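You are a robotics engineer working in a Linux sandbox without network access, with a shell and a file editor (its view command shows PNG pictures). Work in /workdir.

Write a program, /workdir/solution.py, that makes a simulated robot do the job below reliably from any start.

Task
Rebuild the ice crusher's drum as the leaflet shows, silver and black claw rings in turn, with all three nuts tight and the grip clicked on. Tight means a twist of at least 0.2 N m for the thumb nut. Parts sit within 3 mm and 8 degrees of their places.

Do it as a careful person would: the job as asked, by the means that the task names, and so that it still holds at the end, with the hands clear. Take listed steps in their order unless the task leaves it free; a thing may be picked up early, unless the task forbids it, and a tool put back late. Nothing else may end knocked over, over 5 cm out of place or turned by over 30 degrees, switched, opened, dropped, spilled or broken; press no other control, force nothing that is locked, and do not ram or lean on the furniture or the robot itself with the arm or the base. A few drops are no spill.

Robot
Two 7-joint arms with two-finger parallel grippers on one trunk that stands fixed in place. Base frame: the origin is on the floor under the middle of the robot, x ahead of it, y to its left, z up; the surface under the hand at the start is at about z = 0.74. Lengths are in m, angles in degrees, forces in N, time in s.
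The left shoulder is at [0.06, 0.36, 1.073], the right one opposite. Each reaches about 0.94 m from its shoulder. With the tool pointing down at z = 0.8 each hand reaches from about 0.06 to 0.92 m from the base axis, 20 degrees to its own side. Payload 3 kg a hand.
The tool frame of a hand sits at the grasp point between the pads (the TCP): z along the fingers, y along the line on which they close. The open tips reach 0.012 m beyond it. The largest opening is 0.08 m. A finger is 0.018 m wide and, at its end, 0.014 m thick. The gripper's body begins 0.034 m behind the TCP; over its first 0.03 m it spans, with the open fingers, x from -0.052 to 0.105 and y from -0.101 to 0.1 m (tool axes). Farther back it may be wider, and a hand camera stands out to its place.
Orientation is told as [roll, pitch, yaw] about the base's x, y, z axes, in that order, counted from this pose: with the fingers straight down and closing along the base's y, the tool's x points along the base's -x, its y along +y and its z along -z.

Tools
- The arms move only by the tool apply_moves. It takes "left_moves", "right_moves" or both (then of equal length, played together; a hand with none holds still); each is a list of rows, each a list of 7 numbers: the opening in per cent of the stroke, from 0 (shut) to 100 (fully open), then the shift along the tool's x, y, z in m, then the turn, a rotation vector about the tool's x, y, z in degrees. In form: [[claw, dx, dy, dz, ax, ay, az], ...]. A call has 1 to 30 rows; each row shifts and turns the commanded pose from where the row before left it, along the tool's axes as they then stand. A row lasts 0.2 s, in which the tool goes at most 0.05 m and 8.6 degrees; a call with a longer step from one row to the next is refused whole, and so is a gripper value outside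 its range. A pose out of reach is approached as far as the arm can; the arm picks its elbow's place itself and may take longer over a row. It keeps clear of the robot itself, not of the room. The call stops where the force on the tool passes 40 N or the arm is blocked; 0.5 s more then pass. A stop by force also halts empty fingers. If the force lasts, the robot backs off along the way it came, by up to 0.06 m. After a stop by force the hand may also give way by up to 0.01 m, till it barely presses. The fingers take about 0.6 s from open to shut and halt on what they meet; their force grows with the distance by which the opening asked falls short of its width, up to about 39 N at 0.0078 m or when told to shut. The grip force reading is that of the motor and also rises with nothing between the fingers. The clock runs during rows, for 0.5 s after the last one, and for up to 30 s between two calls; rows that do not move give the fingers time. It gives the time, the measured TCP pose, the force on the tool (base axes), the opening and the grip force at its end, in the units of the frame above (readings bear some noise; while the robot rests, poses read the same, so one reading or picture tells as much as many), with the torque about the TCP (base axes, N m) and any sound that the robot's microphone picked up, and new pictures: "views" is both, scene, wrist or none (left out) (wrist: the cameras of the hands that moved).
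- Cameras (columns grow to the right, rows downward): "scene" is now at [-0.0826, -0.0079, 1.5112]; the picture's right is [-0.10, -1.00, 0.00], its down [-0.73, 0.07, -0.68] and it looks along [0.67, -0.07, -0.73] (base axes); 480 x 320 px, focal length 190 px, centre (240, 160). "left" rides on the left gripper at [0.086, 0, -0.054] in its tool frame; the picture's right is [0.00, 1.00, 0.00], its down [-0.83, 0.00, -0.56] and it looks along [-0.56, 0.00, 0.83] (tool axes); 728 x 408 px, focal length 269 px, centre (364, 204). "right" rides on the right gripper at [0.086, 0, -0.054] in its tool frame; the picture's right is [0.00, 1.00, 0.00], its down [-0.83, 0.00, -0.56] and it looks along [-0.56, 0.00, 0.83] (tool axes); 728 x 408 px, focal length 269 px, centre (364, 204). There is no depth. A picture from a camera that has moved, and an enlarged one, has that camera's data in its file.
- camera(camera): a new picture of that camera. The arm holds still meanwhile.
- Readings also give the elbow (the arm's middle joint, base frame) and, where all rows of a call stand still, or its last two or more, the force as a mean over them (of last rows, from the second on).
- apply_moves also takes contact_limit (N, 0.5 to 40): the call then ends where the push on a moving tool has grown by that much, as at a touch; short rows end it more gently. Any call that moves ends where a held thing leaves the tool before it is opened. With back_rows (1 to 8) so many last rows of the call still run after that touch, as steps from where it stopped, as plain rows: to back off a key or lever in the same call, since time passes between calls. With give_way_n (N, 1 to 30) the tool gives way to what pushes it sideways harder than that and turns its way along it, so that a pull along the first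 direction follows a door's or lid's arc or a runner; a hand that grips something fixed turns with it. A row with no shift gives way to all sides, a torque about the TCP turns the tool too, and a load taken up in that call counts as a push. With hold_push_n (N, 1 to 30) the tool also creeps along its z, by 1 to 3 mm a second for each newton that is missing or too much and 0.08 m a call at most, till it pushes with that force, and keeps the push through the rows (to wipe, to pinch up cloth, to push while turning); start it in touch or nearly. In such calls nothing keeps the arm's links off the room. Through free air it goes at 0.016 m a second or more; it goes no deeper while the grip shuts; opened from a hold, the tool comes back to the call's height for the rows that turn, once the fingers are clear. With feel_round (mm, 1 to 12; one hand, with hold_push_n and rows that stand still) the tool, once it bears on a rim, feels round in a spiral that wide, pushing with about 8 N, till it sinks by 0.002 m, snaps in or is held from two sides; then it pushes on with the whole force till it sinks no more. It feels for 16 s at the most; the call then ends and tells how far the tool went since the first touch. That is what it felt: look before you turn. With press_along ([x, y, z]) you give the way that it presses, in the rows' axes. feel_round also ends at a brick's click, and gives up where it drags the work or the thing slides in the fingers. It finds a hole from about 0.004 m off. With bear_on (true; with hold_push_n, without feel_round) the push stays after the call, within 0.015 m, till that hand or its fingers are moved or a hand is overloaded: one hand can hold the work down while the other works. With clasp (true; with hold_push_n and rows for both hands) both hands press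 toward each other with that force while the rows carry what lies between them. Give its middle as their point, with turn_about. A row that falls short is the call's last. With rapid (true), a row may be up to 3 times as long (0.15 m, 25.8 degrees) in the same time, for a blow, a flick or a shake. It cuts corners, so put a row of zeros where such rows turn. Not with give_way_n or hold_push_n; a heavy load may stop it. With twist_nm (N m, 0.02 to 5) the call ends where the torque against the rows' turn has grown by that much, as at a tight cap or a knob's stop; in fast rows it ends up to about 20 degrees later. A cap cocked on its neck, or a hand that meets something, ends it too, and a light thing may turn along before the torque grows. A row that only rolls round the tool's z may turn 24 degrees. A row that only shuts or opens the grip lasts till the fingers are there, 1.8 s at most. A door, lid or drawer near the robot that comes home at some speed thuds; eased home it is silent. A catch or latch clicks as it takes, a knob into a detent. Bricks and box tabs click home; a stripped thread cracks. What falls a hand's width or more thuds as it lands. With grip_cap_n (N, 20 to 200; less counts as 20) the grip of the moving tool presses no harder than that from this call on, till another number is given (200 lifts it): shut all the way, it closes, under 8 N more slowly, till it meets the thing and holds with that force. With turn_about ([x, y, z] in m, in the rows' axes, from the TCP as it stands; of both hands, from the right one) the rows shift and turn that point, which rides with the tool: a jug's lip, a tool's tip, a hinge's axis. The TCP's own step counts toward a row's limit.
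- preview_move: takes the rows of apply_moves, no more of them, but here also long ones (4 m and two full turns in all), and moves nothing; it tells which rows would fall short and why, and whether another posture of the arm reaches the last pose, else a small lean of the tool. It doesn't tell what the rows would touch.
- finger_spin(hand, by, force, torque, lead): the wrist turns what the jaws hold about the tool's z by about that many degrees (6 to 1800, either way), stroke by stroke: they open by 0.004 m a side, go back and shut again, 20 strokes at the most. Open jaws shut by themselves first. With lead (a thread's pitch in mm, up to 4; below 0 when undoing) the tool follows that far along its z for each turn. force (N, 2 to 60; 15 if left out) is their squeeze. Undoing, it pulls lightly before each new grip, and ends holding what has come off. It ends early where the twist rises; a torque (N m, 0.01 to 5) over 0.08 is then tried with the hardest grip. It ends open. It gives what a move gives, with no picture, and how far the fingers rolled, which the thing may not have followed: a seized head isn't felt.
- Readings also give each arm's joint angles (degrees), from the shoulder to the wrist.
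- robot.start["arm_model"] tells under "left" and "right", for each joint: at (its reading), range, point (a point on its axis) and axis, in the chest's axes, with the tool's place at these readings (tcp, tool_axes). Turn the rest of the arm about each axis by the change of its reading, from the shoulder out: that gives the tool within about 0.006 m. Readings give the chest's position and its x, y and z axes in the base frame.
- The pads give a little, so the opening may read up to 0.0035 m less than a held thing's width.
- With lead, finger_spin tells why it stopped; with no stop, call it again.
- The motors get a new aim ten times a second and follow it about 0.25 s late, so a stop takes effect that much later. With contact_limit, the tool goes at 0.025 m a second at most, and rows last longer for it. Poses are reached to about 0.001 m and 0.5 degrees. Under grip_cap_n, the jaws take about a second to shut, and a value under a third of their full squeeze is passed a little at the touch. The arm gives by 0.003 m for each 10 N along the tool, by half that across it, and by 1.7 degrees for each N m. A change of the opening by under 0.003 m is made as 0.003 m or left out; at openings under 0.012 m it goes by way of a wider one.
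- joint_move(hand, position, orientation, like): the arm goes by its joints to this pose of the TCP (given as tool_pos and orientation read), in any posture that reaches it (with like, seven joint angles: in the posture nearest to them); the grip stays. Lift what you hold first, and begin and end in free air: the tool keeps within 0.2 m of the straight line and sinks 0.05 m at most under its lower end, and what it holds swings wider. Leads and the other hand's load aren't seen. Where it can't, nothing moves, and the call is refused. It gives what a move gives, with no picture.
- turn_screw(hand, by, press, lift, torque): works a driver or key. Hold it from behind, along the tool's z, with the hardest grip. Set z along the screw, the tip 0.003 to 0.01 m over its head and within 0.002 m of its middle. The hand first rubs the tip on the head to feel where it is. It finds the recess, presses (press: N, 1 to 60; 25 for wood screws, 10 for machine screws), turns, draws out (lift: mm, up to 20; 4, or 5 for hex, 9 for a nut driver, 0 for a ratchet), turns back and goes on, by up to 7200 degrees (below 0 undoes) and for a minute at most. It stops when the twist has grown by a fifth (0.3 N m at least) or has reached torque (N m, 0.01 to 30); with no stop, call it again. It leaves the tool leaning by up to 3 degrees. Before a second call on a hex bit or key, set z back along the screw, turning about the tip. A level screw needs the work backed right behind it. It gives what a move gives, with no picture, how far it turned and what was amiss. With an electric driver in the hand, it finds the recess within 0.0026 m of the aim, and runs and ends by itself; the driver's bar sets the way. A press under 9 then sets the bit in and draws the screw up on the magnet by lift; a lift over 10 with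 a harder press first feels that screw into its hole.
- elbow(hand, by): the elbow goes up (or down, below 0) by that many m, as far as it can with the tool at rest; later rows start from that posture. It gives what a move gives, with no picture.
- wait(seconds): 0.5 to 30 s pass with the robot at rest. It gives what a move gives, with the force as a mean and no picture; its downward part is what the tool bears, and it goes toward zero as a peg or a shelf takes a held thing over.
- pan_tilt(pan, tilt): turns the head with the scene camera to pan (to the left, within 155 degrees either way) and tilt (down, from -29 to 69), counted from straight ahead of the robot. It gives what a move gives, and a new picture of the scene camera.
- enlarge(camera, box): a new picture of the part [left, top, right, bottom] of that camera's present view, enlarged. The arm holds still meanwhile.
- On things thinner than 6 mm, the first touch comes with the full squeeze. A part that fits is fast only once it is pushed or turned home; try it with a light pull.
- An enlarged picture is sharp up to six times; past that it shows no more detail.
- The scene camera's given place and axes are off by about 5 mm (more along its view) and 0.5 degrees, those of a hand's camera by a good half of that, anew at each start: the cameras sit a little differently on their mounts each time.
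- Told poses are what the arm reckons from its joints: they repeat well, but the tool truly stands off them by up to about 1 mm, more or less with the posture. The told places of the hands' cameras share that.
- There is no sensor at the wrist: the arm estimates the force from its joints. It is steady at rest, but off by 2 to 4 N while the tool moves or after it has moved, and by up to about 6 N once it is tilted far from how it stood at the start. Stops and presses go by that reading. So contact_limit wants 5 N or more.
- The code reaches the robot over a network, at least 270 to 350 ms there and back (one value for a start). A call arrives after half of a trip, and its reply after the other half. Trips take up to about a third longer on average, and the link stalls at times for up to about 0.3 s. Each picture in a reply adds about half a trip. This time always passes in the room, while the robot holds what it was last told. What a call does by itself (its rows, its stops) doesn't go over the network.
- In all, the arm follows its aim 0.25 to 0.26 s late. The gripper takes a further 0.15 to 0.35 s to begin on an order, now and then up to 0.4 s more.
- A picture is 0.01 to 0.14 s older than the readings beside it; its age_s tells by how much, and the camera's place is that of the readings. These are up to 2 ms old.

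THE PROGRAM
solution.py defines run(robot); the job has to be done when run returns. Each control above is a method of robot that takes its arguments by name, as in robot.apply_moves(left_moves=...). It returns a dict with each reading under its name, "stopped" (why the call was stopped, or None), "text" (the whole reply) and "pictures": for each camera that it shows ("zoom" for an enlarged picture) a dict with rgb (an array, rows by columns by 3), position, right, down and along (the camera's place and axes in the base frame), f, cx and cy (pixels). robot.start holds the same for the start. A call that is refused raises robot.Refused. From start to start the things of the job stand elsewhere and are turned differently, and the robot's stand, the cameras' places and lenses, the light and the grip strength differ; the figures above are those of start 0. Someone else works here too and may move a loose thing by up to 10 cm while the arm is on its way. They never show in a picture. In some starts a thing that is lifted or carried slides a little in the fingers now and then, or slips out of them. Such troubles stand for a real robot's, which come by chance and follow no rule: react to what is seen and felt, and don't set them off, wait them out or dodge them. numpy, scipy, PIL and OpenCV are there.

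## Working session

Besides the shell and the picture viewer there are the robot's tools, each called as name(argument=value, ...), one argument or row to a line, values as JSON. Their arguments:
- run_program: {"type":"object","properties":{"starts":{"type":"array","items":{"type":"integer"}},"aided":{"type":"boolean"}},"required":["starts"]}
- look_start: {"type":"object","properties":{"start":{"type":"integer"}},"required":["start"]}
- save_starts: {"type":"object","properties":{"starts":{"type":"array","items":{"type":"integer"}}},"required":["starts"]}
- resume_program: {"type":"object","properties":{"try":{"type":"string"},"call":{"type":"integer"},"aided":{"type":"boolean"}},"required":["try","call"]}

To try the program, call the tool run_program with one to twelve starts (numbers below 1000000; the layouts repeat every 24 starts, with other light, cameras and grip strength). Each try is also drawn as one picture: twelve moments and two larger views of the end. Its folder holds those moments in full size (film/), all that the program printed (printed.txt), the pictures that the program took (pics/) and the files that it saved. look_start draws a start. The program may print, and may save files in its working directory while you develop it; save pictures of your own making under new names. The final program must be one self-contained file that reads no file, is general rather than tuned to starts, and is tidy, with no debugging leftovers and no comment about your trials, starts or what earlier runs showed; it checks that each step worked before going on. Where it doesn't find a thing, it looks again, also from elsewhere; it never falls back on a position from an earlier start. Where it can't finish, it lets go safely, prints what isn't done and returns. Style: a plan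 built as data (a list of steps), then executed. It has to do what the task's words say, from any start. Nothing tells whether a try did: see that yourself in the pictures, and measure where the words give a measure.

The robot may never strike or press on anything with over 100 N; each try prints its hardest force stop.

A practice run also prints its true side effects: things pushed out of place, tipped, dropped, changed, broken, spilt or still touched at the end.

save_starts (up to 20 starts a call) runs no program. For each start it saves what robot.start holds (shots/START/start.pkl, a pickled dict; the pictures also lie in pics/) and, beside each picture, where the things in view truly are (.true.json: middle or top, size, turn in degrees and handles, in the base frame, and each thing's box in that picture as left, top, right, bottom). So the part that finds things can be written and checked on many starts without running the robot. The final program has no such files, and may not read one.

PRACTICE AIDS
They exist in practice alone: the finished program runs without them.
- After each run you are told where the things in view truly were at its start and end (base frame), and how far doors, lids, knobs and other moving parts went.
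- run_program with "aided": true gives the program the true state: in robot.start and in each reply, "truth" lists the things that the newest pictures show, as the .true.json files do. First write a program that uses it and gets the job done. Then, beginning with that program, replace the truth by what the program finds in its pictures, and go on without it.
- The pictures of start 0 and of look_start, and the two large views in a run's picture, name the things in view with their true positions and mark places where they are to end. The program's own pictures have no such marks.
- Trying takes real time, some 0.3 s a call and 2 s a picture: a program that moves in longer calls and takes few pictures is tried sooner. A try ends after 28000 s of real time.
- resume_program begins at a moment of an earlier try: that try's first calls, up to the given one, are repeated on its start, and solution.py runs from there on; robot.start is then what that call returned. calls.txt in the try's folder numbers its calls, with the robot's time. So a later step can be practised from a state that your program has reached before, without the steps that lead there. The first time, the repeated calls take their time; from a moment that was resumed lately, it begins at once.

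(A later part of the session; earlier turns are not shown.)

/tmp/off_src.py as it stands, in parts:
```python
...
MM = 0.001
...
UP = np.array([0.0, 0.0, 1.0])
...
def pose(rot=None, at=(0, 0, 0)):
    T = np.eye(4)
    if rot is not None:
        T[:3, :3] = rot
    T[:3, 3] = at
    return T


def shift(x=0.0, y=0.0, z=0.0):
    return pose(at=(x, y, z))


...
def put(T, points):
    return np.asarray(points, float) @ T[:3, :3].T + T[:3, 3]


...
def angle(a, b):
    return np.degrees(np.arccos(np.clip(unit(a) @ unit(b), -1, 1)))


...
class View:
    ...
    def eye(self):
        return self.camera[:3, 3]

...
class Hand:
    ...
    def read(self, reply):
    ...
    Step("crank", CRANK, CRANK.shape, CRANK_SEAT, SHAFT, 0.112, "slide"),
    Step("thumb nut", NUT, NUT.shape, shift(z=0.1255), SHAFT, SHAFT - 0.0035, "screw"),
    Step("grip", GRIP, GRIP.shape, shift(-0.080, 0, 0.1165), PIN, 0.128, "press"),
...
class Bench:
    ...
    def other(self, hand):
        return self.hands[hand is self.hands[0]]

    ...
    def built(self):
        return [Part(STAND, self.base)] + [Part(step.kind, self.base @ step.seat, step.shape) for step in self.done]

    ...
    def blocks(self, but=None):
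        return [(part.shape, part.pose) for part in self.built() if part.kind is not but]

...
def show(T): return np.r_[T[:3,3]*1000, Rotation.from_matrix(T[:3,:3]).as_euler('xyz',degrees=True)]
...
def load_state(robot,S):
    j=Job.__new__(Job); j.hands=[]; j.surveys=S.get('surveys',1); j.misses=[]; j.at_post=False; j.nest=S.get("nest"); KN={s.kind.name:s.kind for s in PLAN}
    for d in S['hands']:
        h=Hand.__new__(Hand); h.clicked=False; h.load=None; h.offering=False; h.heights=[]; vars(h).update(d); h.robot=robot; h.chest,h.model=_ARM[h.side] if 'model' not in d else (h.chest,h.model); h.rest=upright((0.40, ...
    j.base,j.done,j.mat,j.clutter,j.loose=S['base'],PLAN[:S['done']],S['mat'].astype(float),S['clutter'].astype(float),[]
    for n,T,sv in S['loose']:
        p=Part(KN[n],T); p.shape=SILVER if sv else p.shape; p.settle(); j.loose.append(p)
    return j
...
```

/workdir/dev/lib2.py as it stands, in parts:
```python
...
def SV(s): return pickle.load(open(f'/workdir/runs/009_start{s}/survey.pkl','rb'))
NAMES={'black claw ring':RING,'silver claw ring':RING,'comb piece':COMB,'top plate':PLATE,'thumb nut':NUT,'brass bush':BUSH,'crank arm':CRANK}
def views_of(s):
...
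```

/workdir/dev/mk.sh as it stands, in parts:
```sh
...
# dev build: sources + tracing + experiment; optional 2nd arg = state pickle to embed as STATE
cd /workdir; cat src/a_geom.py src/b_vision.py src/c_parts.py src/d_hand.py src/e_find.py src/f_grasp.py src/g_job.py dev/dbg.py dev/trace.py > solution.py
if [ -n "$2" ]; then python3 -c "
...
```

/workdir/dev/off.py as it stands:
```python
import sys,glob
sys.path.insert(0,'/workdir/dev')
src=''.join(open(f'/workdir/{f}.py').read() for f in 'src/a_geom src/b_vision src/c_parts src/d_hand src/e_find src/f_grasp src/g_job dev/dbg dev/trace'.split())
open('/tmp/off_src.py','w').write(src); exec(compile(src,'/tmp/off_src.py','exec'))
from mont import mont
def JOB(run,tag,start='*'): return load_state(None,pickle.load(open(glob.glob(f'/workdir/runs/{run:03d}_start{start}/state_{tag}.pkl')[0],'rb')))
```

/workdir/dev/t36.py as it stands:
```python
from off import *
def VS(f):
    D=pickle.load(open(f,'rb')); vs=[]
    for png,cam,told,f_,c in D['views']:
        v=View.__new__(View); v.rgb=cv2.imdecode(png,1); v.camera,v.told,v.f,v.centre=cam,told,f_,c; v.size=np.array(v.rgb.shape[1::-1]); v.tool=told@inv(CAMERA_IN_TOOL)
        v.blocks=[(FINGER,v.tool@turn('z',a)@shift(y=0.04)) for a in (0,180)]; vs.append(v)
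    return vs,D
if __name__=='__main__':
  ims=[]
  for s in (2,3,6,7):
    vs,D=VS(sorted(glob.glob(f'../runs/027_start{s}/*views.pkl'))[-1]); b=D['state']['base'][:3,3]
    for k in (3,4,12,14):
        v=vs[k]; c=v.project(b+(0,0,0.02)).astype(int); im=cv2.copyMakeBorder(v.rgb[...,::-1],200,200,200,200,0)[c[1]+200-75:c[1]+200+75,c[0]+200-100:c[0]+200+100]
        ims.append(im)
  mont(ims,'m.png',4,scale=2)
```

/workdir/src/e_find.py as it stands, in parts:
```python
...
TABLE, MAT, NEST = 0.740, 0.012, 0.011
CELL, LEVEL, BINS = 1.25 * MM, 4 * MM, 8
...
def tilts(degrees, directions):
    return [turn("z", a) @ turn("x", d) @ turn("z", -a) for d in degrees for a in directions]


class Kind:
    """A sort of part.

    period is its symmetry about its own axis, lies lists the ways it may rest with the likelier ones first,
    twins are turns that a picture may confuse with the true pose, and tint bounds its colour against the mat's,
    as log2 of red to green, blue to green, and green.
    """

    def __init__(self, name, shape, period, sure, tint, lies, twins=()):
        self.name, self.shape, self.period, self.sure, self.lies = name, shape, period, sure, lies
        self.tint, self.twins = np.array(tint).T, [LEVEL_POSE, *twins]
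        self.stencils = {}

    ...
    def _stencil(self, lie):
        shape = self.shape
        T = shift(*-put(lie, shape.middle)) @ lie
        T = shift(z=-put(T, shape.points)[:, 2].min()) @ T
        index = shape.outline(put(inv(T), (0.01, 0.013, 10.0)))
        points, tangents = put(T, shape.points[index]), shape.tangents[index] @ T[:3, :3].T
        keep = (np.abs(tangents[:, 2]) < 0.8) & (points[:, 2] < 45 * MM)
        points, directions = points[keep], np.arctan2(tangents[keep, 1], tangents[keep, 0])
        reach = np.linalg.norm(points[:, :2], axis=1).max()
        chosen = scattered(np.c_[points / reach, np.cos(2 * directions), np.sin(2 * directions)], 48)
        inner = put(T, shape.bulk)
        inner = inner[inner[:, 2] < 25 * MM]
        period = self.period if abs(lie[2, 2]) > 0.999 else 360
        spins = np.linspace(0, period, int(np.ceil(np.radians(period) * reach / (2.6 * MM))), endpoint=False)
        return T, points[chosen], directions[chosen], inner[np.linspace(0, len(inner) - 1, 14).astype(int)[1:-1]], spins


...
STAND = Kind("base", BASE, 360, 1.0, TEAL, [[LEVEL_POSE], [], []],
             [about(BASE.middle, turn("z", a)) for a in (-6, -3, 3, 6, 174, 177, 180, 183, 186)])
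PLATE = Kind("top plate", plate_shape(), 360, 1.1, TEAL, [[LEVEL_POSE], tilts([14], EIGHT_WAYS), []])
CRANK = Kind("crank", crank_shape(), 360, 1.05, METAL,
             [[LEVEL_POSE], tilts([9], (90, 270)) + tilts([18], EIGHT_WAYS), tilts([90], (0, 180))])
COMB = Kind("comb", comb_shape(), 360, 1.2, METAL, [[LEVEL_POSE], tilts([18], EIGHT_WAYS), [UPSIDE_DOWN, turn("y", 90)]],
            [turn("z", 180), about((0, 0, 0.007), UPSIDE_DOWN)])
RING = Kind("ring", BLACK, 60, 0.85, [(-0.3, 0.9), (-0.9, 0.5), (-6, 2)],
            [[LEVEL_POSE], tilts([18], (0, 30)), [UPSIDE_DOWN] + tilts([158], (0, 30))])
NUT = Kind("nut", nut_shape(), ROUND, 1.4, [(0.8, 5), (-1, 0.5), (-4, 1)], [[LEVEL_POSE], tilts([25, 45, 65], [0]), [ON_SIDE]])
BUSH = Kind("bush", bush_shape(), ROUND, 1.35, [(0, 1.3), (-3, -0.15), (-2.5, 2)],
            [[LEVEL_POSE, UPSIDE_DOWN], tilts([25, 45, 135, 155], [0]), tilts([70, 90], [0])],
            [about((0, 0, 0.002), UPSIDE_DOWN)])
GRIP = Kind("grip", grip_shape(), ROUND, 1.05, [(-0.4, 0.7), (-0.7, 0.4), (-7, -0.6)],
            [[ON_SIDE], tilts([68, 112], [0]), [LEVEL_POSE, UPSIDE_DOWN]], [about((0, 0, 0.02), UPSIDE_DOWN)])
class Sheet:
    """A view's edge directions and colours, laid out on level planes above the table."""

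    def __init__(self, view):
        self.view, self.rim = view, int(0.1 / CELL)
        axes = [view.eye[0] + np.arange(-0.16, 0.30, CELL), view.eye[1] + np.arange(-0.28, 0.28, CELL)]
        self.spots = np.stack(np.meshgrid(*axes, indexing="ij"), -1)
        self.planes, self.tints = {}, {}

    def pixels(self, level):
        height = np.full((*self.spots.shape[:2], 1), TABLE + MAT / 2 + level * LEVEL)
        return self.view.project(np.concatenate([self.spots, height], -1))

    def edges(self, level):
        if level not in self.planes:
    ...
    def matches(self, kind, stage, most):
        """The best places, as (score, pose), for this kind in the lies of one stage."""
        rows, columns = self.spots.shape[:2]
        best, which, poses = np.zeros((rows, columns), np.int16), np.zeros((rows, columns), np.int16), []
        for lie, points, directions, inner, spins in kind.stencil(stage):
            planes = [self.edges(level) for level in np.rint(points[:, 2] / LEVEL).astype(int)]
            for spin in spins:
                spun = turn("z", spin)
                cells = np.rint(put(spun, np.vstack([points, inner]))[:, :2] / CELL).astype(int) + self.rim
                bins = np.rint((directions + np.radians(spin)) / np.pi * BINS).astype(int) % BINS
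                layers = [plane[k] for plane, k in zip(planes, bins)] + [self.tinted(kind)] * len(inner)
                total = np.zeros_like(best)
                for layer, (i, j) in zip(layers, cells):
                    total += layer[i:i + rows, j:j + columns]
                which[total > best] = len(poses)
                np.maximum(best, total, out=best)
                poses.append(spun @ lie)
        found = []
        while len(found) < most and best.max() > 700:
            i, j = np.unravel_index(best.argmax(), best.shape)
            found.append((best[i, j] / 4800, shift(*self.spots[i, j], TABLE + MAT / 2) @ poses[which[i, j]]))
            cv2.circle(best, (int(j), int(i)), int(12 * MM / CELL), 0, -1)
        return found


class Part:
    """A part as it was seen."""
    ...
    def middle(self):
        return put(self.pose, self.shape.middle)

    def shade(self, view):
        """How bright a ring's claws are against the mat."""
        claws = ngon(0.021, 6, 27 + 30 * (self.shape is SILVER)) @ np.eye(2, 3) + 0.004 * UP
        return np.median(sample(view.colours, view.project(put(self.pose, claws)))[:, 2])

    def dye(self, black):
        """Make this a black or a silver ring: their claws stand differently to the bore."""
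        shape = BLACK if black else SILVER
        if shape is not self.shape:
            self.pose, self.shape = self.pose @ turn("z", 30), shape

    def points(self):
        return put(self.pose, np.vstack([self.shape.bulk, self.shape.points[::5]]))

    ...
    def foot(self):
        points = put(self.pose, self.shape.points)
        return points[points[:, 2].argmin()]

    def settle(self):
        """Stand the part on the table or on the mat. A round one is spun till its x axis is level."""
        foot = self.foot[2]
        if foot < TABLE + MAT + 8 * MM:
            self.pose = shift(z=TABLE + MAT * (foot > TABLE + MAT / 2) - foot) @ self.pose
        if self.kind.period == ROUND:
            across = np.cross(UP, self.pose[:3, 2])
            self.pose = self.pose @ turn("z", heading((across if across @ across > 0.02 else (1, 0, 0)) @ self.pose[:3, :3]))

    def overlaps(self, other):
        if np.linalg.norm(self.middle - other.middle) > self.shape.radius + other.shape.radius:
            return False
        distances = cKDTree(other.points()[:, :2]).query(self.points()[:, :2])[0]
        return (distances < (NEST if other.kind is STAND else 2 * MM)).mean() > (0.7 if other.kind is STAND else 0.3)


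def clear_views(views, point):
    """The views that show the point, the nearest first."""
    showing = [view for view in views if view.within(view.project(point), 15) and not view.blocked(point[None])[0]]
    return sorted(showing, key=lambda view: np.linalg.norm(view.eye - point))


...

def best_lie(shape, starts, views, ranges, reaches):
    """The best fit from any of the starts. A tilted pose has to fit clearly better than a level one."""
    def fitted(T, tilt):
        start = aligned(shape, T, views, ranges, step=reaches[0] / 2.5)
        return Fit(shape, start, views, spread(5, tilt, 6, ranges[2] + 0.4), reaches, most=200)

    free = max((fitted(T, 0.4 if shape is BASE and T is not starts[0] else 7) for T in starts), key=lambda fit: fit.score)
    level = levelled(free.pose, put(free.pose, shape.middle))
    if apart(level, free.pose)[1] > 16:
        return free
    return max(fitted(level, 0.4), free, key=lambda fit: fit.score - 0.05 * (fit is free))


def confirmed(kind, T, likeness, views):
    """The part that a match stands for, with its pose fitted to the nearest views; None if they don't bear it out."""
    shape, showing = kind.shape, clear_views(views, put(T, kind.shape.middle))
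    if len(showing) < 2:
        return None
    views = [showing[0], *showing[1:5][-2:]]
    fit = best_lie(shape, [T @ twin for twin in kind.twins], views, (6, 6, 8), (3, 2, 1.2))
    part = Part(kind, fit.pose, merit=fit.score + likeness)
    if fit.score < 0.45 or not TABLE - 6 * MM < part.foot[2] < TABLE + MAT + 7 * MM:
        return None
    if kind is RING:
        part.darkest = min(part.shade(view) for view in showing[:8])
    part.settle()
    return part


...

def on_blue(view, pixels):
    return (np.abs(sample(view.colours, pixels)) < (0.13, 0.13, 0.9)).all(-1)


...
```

View /workdir/dev/m.png

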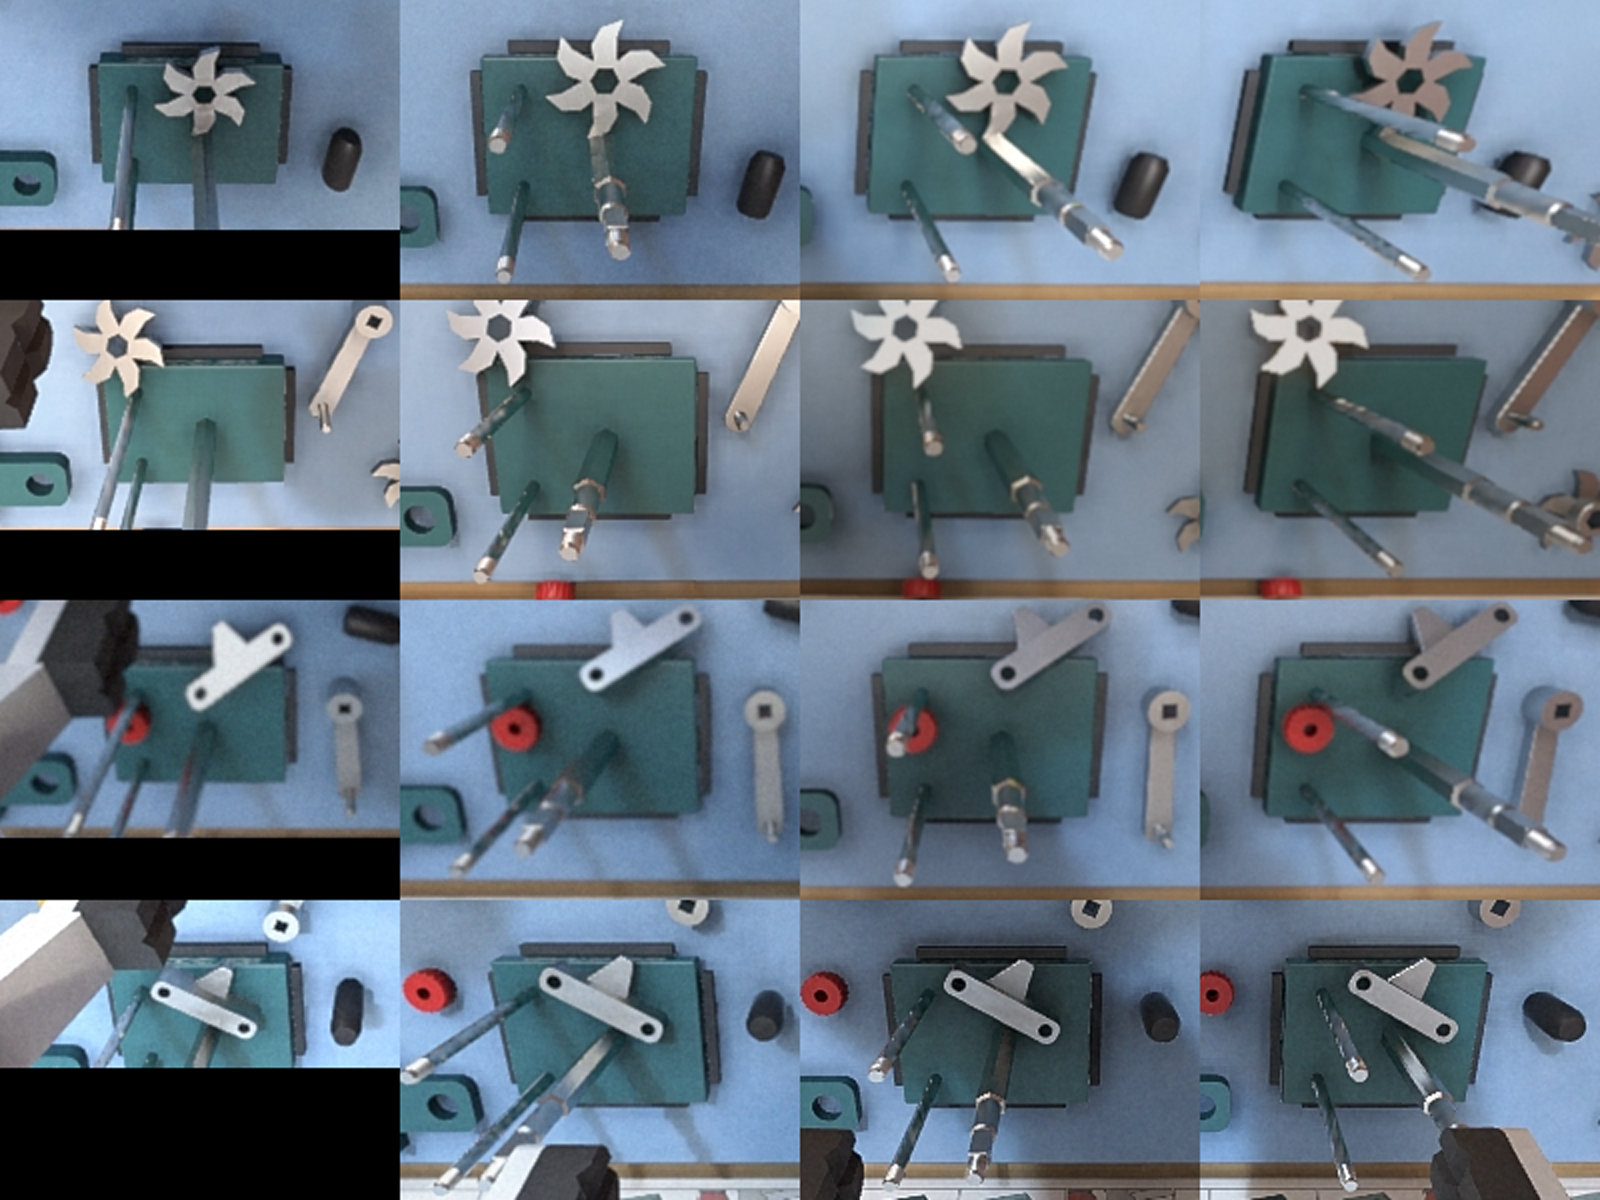

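```bash
cd /workdir && cp -r src src_bak_027 && python3 - <<'E'
def sub(f,a,b):
    s=open(f).read(); assert s.count(a)==1,(f,a[:60],s.count(a)); open(f,'w').write(s.replace(a,b))
F='src/e_find.py'
sub(F,'''class Kind:
    """A sort of part.

    period is its symmetry about its own axis, lies lists the ways it may rest with the likelier ones first,
    twins''','''def propped(period):
    """Every tilt, about 25 degrees apart, for a shape with this symmetry."""
    return [T for d in range(22, 170, 23) for T in tilts([d], np.arange(0, period, 26 / np.sin(np.radians(d))))]


class Kind:
    """A sort of part.

    period is its symmetry about its own axis, lies lists the ways it may rest with the likelier ones first,
    twins''')
sub(F,'''        self.name, self.shape, self.period, self.sure, self.lies = name, shape, period, sure, lies
''','''        self.name, self.shape, self.period, self.sure, self.lies = name, shape, period, sure, [*lies, propped(period)]
''')
sub(F,'''        keep = (np.abs(tangents[:, 2]) < 0.8) & (points[:, 2] < 45 * MM)
''','''        keep = (np.abs(tangents[:, 2]) < 0.8) & (points[:, 2] < 70 * MM)
''')
sub(F,'''        inner = inner[inner[:, 2] < 25 * MM]
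''','''        inner = inner[inner[:, 2] < 25 * MM]
''')
sub(F,'''    """A view's edge directions and colours, laid out on level planes above the table."""

    def __init__(self, view):
        self.view, self.rim = view, int(0.1 / CELL)
        axes = [view.eye[0] + np.arange(-0.16, 0.30, CELL), view.eye[1] + np.arange(-0.28, 0.28, CELL)]
''','''    """A view's edge directions and colours, laid out on level planes at and above a place."""

    def __init__(self, view, place, extents):
        self.view, self.floor, self.rim = view, place[2], int(0.1 / CELL)
        axes = [middle + np.arange(-extent, extent, CELL) for middle, extent in zip(place, extents)]
''')
sub(F,'TABLE + MAT / 2 + level * LEVEL)','self.floor + level * LEVEL)')
sub(F,'shift(*self.spots[i, j], TABLE + MAT / 2) @','shift(*self.spots[i, j], self.floor) @')
sub(F,'if foot < TABLE + MAT + 8 * MM:','if foot < TABLE + MAT + 5 * MM:')
sub(F,'''        distances = cKDTree(other.points()[:, :2]).query(self.points()[:, :2])[0]
        return (distances < (NEST if other.kind is STAND else 2 * MM)).mean() > (0.7 if other.kind is STAND else 0.3)
''','''        distances = cKDTree(other.points() * (1, 1, 0.4)).query(self.points() * (1, 1, 0.4))[0]
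        cleat = other.kind is STAND and self.middle[2] < other.pose[2, 3] - 2 * MM and (distances < NEST).mean() > 0.7
        return cleat or (distances < 1.8 * MM).mean() > 0.35
''')
s=open(F).read()
a=s.index('def confirmed('); b=s.index('def on_blue')
s=s[:a]+'''def confirmed(kind, T, likeness, views, others):
    """The part that a match stands for, with its pose fitted to the nearest views; None if they don't bear it out.

    Above the mat it has to rest on one of the others.
    """
    shape, showing = kind.shape, clear_views(views, put(T, kind.shape.middle))
    if len(showing) < 2:
        return None
    views = [showing[0], *showing[1:5][-2:]]
    fit = best_lie(shape, [T @ twin for twin in kind.twins], views, (6, 6, 8), (3, 2, 1.2))
    part = Part(kind, fit.pose, merit=fit.score + likeness)
    rests = lambda: any(cKDTree(other.points()).query(part.points())[0].min() < 5 * MM for other in others)
    if fit.score < 0.45 or part.foot[2] < TABLE - 6 * MM or part.foot[2] > TABLE + MAT + 7 * MM and not rests():
        return None
    if kind is RING:
        part.darkest = min(part.shade(view) for view in showing[:8])
    part.settle()
    return part


def searches(views, places):
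    """Ever wider searches, each as the stages of lies to try, a penalty and the sheets."""
    for stage, penalty in enumerate((0.0, 0.05, 0.15)):
        yield [stage], penalty, (Sheet(view, (*view.eye[:2] + (0.07, 0), TABLE + MAT / 2), (0.23, 0.28)) for view in views[1::2])
    for stages, penalty in (([0, 1, 2], 0.1), ([3], 0.2)):
        yield stages, penalty, (Sheet(view, place, (0.13, 0.13)) for place in places for view in clear_views(views, place + 0.14 * UP)[:6:2])


def best_of(candidates, wanted, known):
    found = []
    for part in sorted(candidates, key=lambda p: -p.merit):
        room = sum(other.kind is part.kind for other in found) < wanted.get(part.kind, 0)
        if room and not any(part.overlaps(other) for other in [*found, *known]):
            found.append(part)
    return found


def find_parts(views, wanted, known=(), earlier=(), places=()):
    """Up to the wanted number of each kind, apart from the known parts.

    It first looks where the parts were earlier. Odd lies, and the heights of the given places, are tried where needed.
    """
    for part in earlier:
        part.dye(True)
    candidates = [confirmed(part.kind, part.pose, -0.55, views, [*earlier, *known]) for part in earlier]
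    found = best_of(filter(None, candidates), wanted, known)
    for stages, penalty, sheets in searches(views, places):
        matches = {kind: [] for kind, count in wanted.items()
                   if sum(part.kind is kind and part.merit > 0 for part in found) < count}
        for sheet in sheets if matches else ():
            for kind, stage in product(matches, stages):
                matches[kind] += sheet.matches(kind, stage, wanted[kind] + 2)
        for kind in matches:
            sure, tries = [part for part in found if part.merit > 0], 3 * wanted[kind] + 6
            for likeness, T in sorted(matches[kind], key=lambda match: -match[0]):
                if tries and not any(Part(kind, T).overlaps(other) for other in [*sure, *known]):
                    part, tries = confirmed(kind, T, likeness - kind.sure - penalty, views, [*found, *earlier, *known]), tries - 1
                    candidates.append(part)
                    sure += [part] if part and part.merit > 0 else []
            found = best_of(filter(None, candidates), wanted, known)
    return found


'''+s[b:]
s=s.replace('''        if shape is not self.shape:
''','''        if self.kind is RING and shape is not self.shape:
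''')
open(F,'w').write(s)
E
cd dev; cat > t37.py <<'E'
# finder on saved surveys: t37.py files...
from t36 import *
import off
G=vars(off)
KN={k.name:k for k in (STAND,PLATE,CRANK,COMB,RING,NUT,GRIP,BUSH)}
TN={'silver claw ring':RING,'black claw ring':RING,'comb piece':COMB,'top plate':PLATE,'brass bush':BUSH,'crank arm':CRANK,'thumb nut':NUT}
def truth(D):
    T={}
    for t in D['truth']:
        for o in t:
            if o['name'] in TN and 'middle' in o: T[(o['name'],*np.round(o['middle'],2))]=(TN[o['name']],np.array(o['middle']))
    return list(T.values())
log=[]; _c=G['confirmed']; _b=G['best_lie']; last=[None]
def bl(*a): last[0]=_b(*a); return last[0]
def cf(kind,T,lk,*a):
    last[0]=None; r=_c(kind,T,lk,*a)
    if r: r.score=last[0].score; r.lk=lk
    log.append((kind,T,lk,r,last[0])); return r
G['confirmed']=cf; G['best_lie']=bl
def run(f,memory=True):
    vs,D=VS(f); S=D['state']; wanted={KN[n]:c for n,c in D['wanted'].items()}; known=[];earlier=[];places=[]
    if S['base'] is not None:
        j=load_state(None,S); earlier=j.loose if memory else []
        if j.done:
            known=j.built()
            for v in vs: v.blocks+=j.blocks()
        else: earlier=earlier+[Part(STAND,j.base)]
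        top=max([0]+[s.seat[2,3]+0.008 for s in j.done])
        places=[put(j.base,(0.01,0,z)) for z in sorted({-0.014,0.0,top})]+[np.r_[p[:2],z] for p in S.get('lost',[]) for z in (0.75,0.765)]
    t=time.time(); del log[:]; found=G['_fp2'](vs,wanted,known,earlier,places); t=time.time()-t
    tr=[x for x in truth(D) if not any(np.linalg.norm(k.middle-x[1])<0.008 and k.kind is x[0] for k in known)]
    ok=lambda p:any(k is p.kind and np.linalg.norm(m-p.middle)<0.007 for k,m in tr)
    miss={(k.name,*np.round(m*1000)) for k,m in tr if not any(p.kind is k and np.linalg.norm(m-p.middle)<0.007 for p in found)}
    print(f[8:],'%.0fs'%t,len(found),'of',sum(wanted.values()),'MISSED' if miss else '',*[(m[0],*map(int,m[1:])) for m in miss])
    for p in found:
        if p.merit<0.05 or (p.lk!=-0.55 and earlier) or (not ok(p) and p.kind not in(NUT,GRIP,STAND)): print('   ','ok ' if ok(p) else '?? ',p.kind.name,np.round(p.middle*1000),'tilt %.0f score %.2f merit %.2f'%(angle(p.pose[:3,2],UP),p.score,p.merit),'mem' if p.lk==-0.55 else '')
    bad=[r for k,T,lk,r,ft in log if r and r.kind not in (NUT,GRIP,STAND) and not any(k is r.kind and np.linalg.norm(m-r.middle)<0.02 for k,m in truth(D))]
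    if bad: b=max(bad,key=lambda r:r.merit); print('    best false',b.kind.name,np.round(b.middle*1000),'score %.2f merit %.2f'%(b.score,b.merit))
    return vs,found
if __name__=='__main__':
    for f in sys.argv[1:]: run(f)
E
python3 - <<'E'
import pickle,glob
D=pickle.load(open(sorted(glob.glob('/workdir/runs/027_start2/*views.pkl'))[-1],'rb')); print(D['truth'][0][:2])
E
F=$(for s in 1 2 3 6 7 10; do ls ../runs/027_start$s/*views.pkl | tail -1; done); echo $F | xargs -n3 -P2 python3 t37.py
```

```text
[{'name': 'silver claw ring', 'centre': [0.548, 0.38, 0.759], 'size': [0.066, 0.065, 0.014], 'yaw': 154.0, 'tilt': 0, 'foot_top_z': [0.752, 0.766]}, {'name': 'comb piece', 'centre': [0.519, -0.175, 0.76], 'size': [0.04, 0.075, 0.014], 'yaw': 120.0, 'tilt': 20, 'foot_top_z': [0.739, 0.781]}]
027_start1/d018_views.pkl 79s 19 of 20 
    ??  bush [ 667. -119.  763.] tilt 0 score 0.88 merit 0.33 mem
    ??  top plate [ 811. -127.  757.] tilt 0 score 0.86 merit 0.31 mem
    ??  comb [ 611. -207.  759.] tilt 0 score 0.82 merit 0.27 mem
    ??  comb [ 718. -297.  759.] tilt 0 score 0.79 merit 0.24 mem
    ??  comb [ 506. -164.  747.] tilt 0 score 0.74 merit 0.19 mem
    ??  crank [632.  43. 767.] tilt 0 score 0.70 merit 0.15 mem
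    ??  ring [605. 172. 759.] tilt 0 score 0.67 merit 0.12 mem
    ??  ring [816. 170. 759.] tilt 0 score 0.66 merit 0.11 mem
    ??  comb [ 819. -207.  759.] tilt 0 score 0.65 merit 0.10 mem
    ??  ring [731. 230. 768.] tilt 17 score 0.55 merit 0.07 
    ??  comb [ 718. -207.  759.] tilt 0 score 0.61 merit 0.06 mem
    ??  grip [609. -52. 764.] tilt 85 score 0.53 merit 0.05 
    ??  ring [720. 148. 761.] tilt 169 score 0.61 merit 0.02 
    ??  ring [716. 205. 759.] tilt 0 score 0.51 merit -0.02 
    ??  ring [736. 107. 759.] tilt 180 score 0.51 merit -0.05 
    best false bush [ 667. -119.  763.] score 0.88 merit 0.33
027_start2/d009_views.pkl 24s 20 of 20 
    ??  bush [ 596. -241.  763.] tilt 0 score 0.89 merit 0.34 mem
    ??  ring [667. 254. 759.] tilt 0 score 0.69 merit 0.25 
    ??  ring [667. 355. 759.] tilt 0 score 0.67 merit 0.24 
    ??  crank [505. 172. 765.] tilt 12 score 0.78 merit 0.23 mem
    ??  comb [ 682. -239.  759.] tilt 0 score 0.74 merit 0.23 
    ??  top plate [764. -79. 757.] tilt 0 score 0.72 merit 0.17 mem
    ??  ring [549. 272. 759.] tilt 0 score 0.72 merit 0.17 mem
    ??  ring [670.  65. 772.] tilt 180 score 0.65 merit 0.16 
    ??  comb [582. -75. 759.] tilt 0 score 0.70 merit 0.15 mem
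    ??  comb [ 520. -177.  761.] tilt 21 score 0.70 merit 0.15 mem
    ??  comb [ 652. -149.  759.] tilt 0 score 0.67 merit 0.12 mem
    ??  ring [548. 379. 759.] tilt 0 score 0.67 merit 0.12 mem
    ??  comb [ 774. -161.  759.] tilt 0 score 0.65 merit 0.10 mem
    ??  ring [771. 255. 759.] tilt 0 score 0.64 merit 0.09 mem
    ??  comb [ 775. -233.  759.] tilt 0 score 0.62 merit 0.07 mem
    ??  base [709.  57. 828.] tilt 0 score 0.59 merit 0.04 mem
    ??  grip [739. 166. 763.] tilt 90 score 0.58 merit 0.03 mem
    best false bush [ 596. -241.  763.] score 0.89 merit 0.34
027_start3/d011_views.pkl 30s 20 of 20 
    ??  grip [ 620. -152.  763.] tilt 90 score 0.61 merit 0.24 
    ??  top plate [ 764. -127.  757.] tilt 0 score 0.79 merit 0.24 mem
    ??  comb [484.  -9. 747.] tilt 0 score 0.78 merit 0.23 mem
    ??  comb [ 641. -248.  759.] tilt 0 score 0.76 merit 0.21 mem
    ??  comb [ 545. -238.  759.] tilt 0 score 0.76 merit 0.21 mem
    ??  bush [ 529. -157.  763.] tilt 0 score 0.76 merit 0.21 mem
    ??  comb [ 739. -219.  759.] tilt 1 score 0.74 merit 0.19 mem
    ??  comb [ 511. -327.  751.] tilt 11 score 0.72 merit 0.17 mem
    ??  ring [646. 347. 759.] tilt 0 score 0.62 merit 0.15 
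    ??  ring [661. 252. 759.] tilt 0 score 0.69 merit 0.14 mem
    ??  ring [555. 230. 759.] tilt 0 score 0.68 merit 0.13 mem
    ??  ring [513. 334. 758.] tilt 21 score 0.67 merit 0.12 mem
    ??  crank [658. 114. 767.] tilt 1 score 0.66 merit 0.11 mem
    ??  ring [764. 171. 759.] tilt 0 score 0.65 merit 0.10 mem
    ??  comb [ 777. -281.  759.] tilt 0 score 0.65 merit 0.07 
    ??  ring [642. -41. 763.] tilt 161 score 0.61 merit 0.04 
    ??  nut [816. -20. 766.] tilt 57 score 0.46 merit -0.61 
    best false top plate [ 764. -127.  757.] score 0.79 merit 0.24
027_start6/d009_views.pkl 69s 19 of 20 
    ??  bush [ 553. -208.  763.] tilt 0 score 0.81 merit 0.26 
    ??  top plate [ 764. -175.  757.] tilt 0 score 0.77 merit 0.22 mem
    ??  comb [ 670. -256.  759.] tilt 0 score 0.77 merit 0.22 mem
    ??  comb [ 565. -329.  759.] tilt 0 score 0.70 merit 0.15 mem
    ??  comb [ 773. -256.  760.] tilt 1 score 0.69 merit 0.14 mem
    ??  comb [ 530. -259.  759.] tilt 0 score 0.68 merit 0.13 mem
    ??  comb [ 777. -359.  759.] tilt 1 score 0.68 merit 0.13 mem
    ??  ring [554. 259. 759.] tilt 0 score 0.67 merit 0.12 mem
    ??  ring [769. 155. 759.] tilt 0 score 0.64 merit 0.09 mem
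    ??  ring [527. 138. 759.] tilt 0 score 0.57 merit 0.08 
    ??  crank [726.  66. 767.] tilt 0 score 0.63 merit 0.08 mem
    ??  ring [668. 156. 759.] tilt 0 score 0.58 merit 0.03 mem
    ??  ring [668. 256. 759.] tilt 0 score 0.57 merit 0.02 mem
    ??  base [708. -40. 828.] tilt 0 score 0.56 merit 0.01 mem
    ??  ring [764. 285. 759.] tilt 0 score 0.55 merit 0.00 mem
    ??  nut [698. -85. 775.] tilt 0 score 0.64 merit -0.07 
    best false bush [ 553. -208.  763.] score 0.81 merit 0.26
027_start7/d013_views.pkl 62s 19 of 20 
    ??  ring [601. 220. 759.] tilt 0 score 0.72 merit 0.36 
    ??  top plate [ 815. -228.  757.] tilt 0 score 0.89 merit 0.34 mem
    ??  grip [742.  13. 772.] tilt 0 score 0.77 merit 0.33 
    ??  bush [ 652. -174.  763.] tilt 0 score 0.87 merit 0.32 mem
    ??  comb [ 532. -380.  747.] tilt 0 score 0.84 merit 0.29 mem
    ??  crank [638. -15. 767.] tilt 0 score 0.74 merit 0.26 
    ??  comb [ 645. -391.  759.] tilt 0 score 0.79 merit 0.24 mem
    ??  comb [ 513. -278.  747.] tilt 0 score 0.75 merit 0.20 mem
    ??  comb [ 824. -309.  759.] tilt 0 score 0.73 merit 0.18 mem
    ??  comb [723. -78. 772.] tilt 180 score 0.75 merit 0.18 
    ??  comb [ 569. -103.  759.] tilt 0 score 0.71 merit 0.16 mem
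    ??  ring [719. 105. 759.] tilt 0 score 0.68 merit 0.13 mem
    ??  ring [626.  81. 759.] tilt 0 score 0.66 merit 0.11 mem
    ??  ring [821. 106. 759.] tilt 0 score 0.65 merit 0.10 mem
    ??  ring [719. 205. 759.] tilt 0 score 0.65 merit 0.10 mem
    best false ring [601. 220. 759.] score 0.72 merit 0.36
027_start10/d011_views.pkl 60s 20 of 20 
    ??  bush [691. -89. 763.] tilt 0 score 0.92 merit 0.37 mem
    ??  top plate [762. -79. 757.] tilt 0 score 0.88 merit 0.33 mem
    ??  ring [742. 177. 759.] tilt 0 score 0.69 merit 0.33 
    ??  comb [ 454. -145.  747.] tilt 0 score 0.83 merit 0.28 mem
    ??  comb [ 469. -276.  747.] tilt 0 score 0.79 merit 0.24 mem
    ??  ring [558. 394. 759.] tilt 0 score 0.66 merit 0.24 
    ??  comb [ 773. -231.  759.] tilt 0 score 0.76 merit 0.21 mem
    ??  comb [ 772. -159.  759.] tilt 0 score 0.75 merit 0.20 mem
    ??  crank [549.  99. 767.] tilt 0 score 0.74 merit 0.19 mem
    ??  grip [650. 271. 763.] tilt 90 score 0.55 merit 0.19 
    ??  ring [535. 265. 759.] tilt 0 score 0.62 merit 0.07 mem
    ??  ring [641. 186. 759.] tilt 0 score 0.62 merit 0.07 mem
    ??  ring [762. 396. 759.] tilt 0 score 0.60 merit 0.05 mem
    ??  ring [724. 280. 759.] tilt 0 score 0.58 merit 0.03 mem
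    ??  comb [ 638. -183.  773.] tilt 20 score 0.73 merit -0.00 
    ??  comb [ 668. -160.  759.] tilt 0 score 0.67 merit -0.07 
    best false bush [691. -89. 763.] score 0.92 merit 0.37
```

```bash
cd /workdir/dev; sed -i "s/'middle' in o/'centre' in o/; s/o\['middle'\]/o['centre']/g; s/-0.55/-0.45/g" t37.py; sed -i 's/part.pose, -0.55, views/part.pose, -0.45, views/' ../src/e_find.py
sed -i "s/if p.merit<0.05 or (p.lk!=-0.45 and earlier) or/if p.merit<0.03 or (p.lk!=-0.45 and earlier and p.merit<0.15) or/" t37.py
F=$(for s in 1 2 3 6 7 10; do ls ../runs/027_start$s/*views.pkl | tail -1; done); echo $F | xargs -n3 -P2 python3 t37.py
cat > t38.py <<'E'
# t38.py file kind x y : candidates near a place
from t37 import *
vs,found=run(sys.argv[1]); c=np.array(list(map(float,sys.argv[3:5])))/1000
for k,T,lk,r,ft in log:
    if k.name.startswith(sys.argv[2]) and np.linalg.norm(put(T,k.shape.middle)[:2]-c)<0.04: print('lk %.2f'%lk,show(T),'->',None if ft is None else ('%.2f'%ft.score,show(ft.pose)),r is not None)
print([(k.name,np.round(m*1000)) for k,m in truth(VS(sys.argv[1])[1]) if np.linalg.norm(m[:2]-c)<0.05],[p.kind.name for p in found])
E
python3 t38.py ../runs/027_start6/d009_views.pkl comb 643 -15
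```

```text
027_start1/d018_views.pkl 71s 19 of 20 MISSED ('comb', 594, -324, 760)
    ok  ring [731. 230. 768.] tilt 17 score 0.55 merit 0.07 
    ok  ring [720. 148. 761.] tilt 169 score 0.61 merit 0.02 
    ok  ring [736. 107. 759.] tilt 180 score 0.51 merit -0.05 
027_start2/d009_views.pkl 23s 20 of 20 
027_start3/d011_views.pkl 30s 20 of 20 
    ok  ring [646. 347. 759.] tilt 0 score 0.62 merit 0.15 
    ok  comb [ 777. -281.  759.] tilt 0 score 0.65 merit 0.07 
    ok  ring [642. -41. 763.] tilt 161 score 0.61 merit 0.04 
    ??  nut [816. -20. 766.] tilt 57 score 0.46 merit -0.61 
027_start6/d009_views.pkl 65s 19 of 20 MISSED ('comb', 644, -15, 766)
    ok  ring [527. 138. 759.] tilt 0 score 0.57 merit 0.08 
    ok  nut [698. -85. 775.] tilt 0 score 0.64 merit -0.07 
027_start7/d013_views.pkl 60s 19 of 20 MISSED ('ring', 873, 222, 758)
027_start10/d011_views.pkl 54s 20 of 20 
    ok  comb [ 638. -183.  773.] tilt 20 score 0.73 merit -0.00 
    ok  comb [ 668. -160.  759.] tilt 0 score 0.67 merit -0.07 
027_start6/d009_views.pkl 67s 19 of 20 MISSED ('comb', 644, -15, 766)
    ok  ring [527. 138. 759.] tilt 0 score 0.57 merit 0.08 
    ok  nut [698. -85. 775.] tilt 0 score 0.64 merit -0.07 
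lk -0.82 [655.35  -6.14 746.     0.     0.    40.  ] -> ('0.36', array([655.06,  -5.39, 768.61, 178.74,  -3.36,  38.43])) False
lk -0.84 [648.5  -10.53 746.     0.     0.    29.09] -> ('0.28', array([650.01, -11.65, 758.89,   0.19,   0.32,  28.99])) False
lk -0.90 [ 650.09  -10.63  746.      0.      0.   -149.09] -> ('0.30', array([ 653.03,   -4.65,  751.7 ,    0.71,    6.74, -147.  ])) False
lk -0.73 [652.05 -14.92 757.74 -18.     0.    29.09] -> ('0.38', array([ 652.9 ,  -10.01,  765.91,   20.19,    6.95, -148.39])) False
lk -0.80 [654.57   2.48 748.92  -0.   -18.    36.  ] -> ('0.31', array([649.07,  -5.55, 762.39,   0.  ,   0.09,  34.61])) False
lk -0.82 [ 651.2   -13.73  757.74   18.      0.   -149.09] -> ('0.36', array([653.27,  -9.55, 765.78, -20.3 ,  -9.05,  32.59])) False
lk -0.85 [645.89   1.09 757.74  18.     0.    50.91] -> ('0.30', array([653.81,  -1.55, 754.8 ,  18.37,  -9.63,  47.55])) False
lk -0.70 [643.58 -15.45 754.   -26.81  90.     0.  ] -> ('0.31', array([645.06, -15.36, 768.49, -95.25, -82.06, -55.66])) False
lk -0.60 [644.69 -13.9  774.27 -26.81  90.     0.  ] -> ('0.34', array([645.12, -14.46, 777.21, -97.95, -84.84, -53.14])) False
lk -0.61 [646.17 -14.31 774.27 -30.64  90.     0.  ] -> ('0.32', array([ 644.75,  -13.8 ,  777.45, -104.37,  -87.3 ,  -46.59])) False
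lk -0.64 [652.73  -4.39 755.19  -0.   -18.    36.  ] -> ('0.30', array([648.76,  -5.63, 763.46,   0.01,   0.13,  34.37])) False
lk -0.68 [642.25 -11.41 760.27 -26.81  90.     0.  ] -> ('0.29', array([645.38, -16.15, 766.61, -95.76, -83.48, -55.11])) False
lk -0.70 [650.72 -10.88 764.01 -18.     0.    29.09] -> ('0.38', array([648.86,  -6.86, 781.26, 158.96,   4.92,  26.72])) False
lk -0.71 [650.72 -12.13 764.01 -18.     0.    29.09] -> ('0.38', array([ 651.24,  -10.63,  765.45,   18.81,   -0.46, -151.04])) False
lk -0.72 [ 652.76   -3.33  754.74    0.     18.   -144.  ] -> ('0.35', array([ 652.87,   -3.63,  755.87,   -2.48,   12.24, -145.43])) False
lk -0.55 [658.49  -9.22 782.87  93.61 -73.93 -66.52] -> ('0.33', array([646.52, -16.95, 777.52, -93.28, -76.79, -58.23])) False
lk -0.58 [652.24   2.03 782.87  93.61 -73.93 -66.52] -> ('0.27', array([642.59,  -8.95, 785.66, -93.  , -76.27, -58.34])) False
lk -0.59 [658.62  -8.8  782.17 -94.12  75.95 112.74] -> ('0.30', array([657.97,  -8.4 , 780.35,  86.73, -77.59, -58.35])) False
lk -0.59 [653.43   2.05 796.87  93.61 -73.93 -66.52] -> ('0.29', array([653.87,   0.15, 791.37, -88.19,  75.88, 120.65])) False
lk -0.61 [652.25  -0.29 793.49 -91.7  -54.02 121.54] -> ('0.31', array([642.82, -10.89, 775.14,  91.55, -56.99, 119.74])) False
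lk -0.61 [661.18 -16.32 768.17 -94.12  75.95 112.74] -> ('0.28', array([656.87,  -8.63, 760.93,  87.72, -71.65, -59.12])) False
lk -0.63 [654.81  -2.81 779.49 -91.7  -54.02 121.54] -> ('0.40', array([655.1 ,  -4.2 , 774.56, -88.65, -60.15, 119.73])) False
lk -0.64 [655.77  -5.05 781.37  91.49 -47.94 -60.43] -> ('0.26', array([658.99,  -8.97, 788.66,  88.24, -51.93, -60.99])) False
lk -0.64 [653.21  -1.28 795.37  91.49 -47.94 -60.43] -> ('0.26', array([655.37,  -7.01, 796.33,  89.79, -52.83, -56.83])) False
lk -0.71 [649.77 -58.77 790.51  91.     0.   -93.6 ] -> ('0.21', array([644.51, -67.08, 781.21, -88.14,   1.67, -90.11])) False
lk -0.72 [648.05  10.56 781.37  91.49 -47.94 -64.22] -> ('0.23', array([644.5 ,  13.28, 779.46,  89.73, -50.  , -63.09])) False
[('comb', array([644., -15., 766.]))] ['nut', 'top plate', 'comb', 'bush', 'comb', 'comb', 'nut', 'comb', 'comb', 'ring', 'grip', 'ring', 'crank', 'ring', 'ring', 'base', 'ring', 'ring', 'nut']
```

```bash
cd /workdir && ls && wc -l src/*.py
```

```text
dev
pics
runs
shots
solution.py
src
src_bak_020
src_bak_026
src_bak_027
start0
   219 src/a_geom.py
   166 src/b_vision.py
    69 src/c_parts.py
    51 src/c_parts_dev.py
   278 src/d_hand.py
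   326 src/e_find.py
    91 src/f_grasp.py
   770 src/g_job.py
    13 src/h_run.py
  1983 total
```

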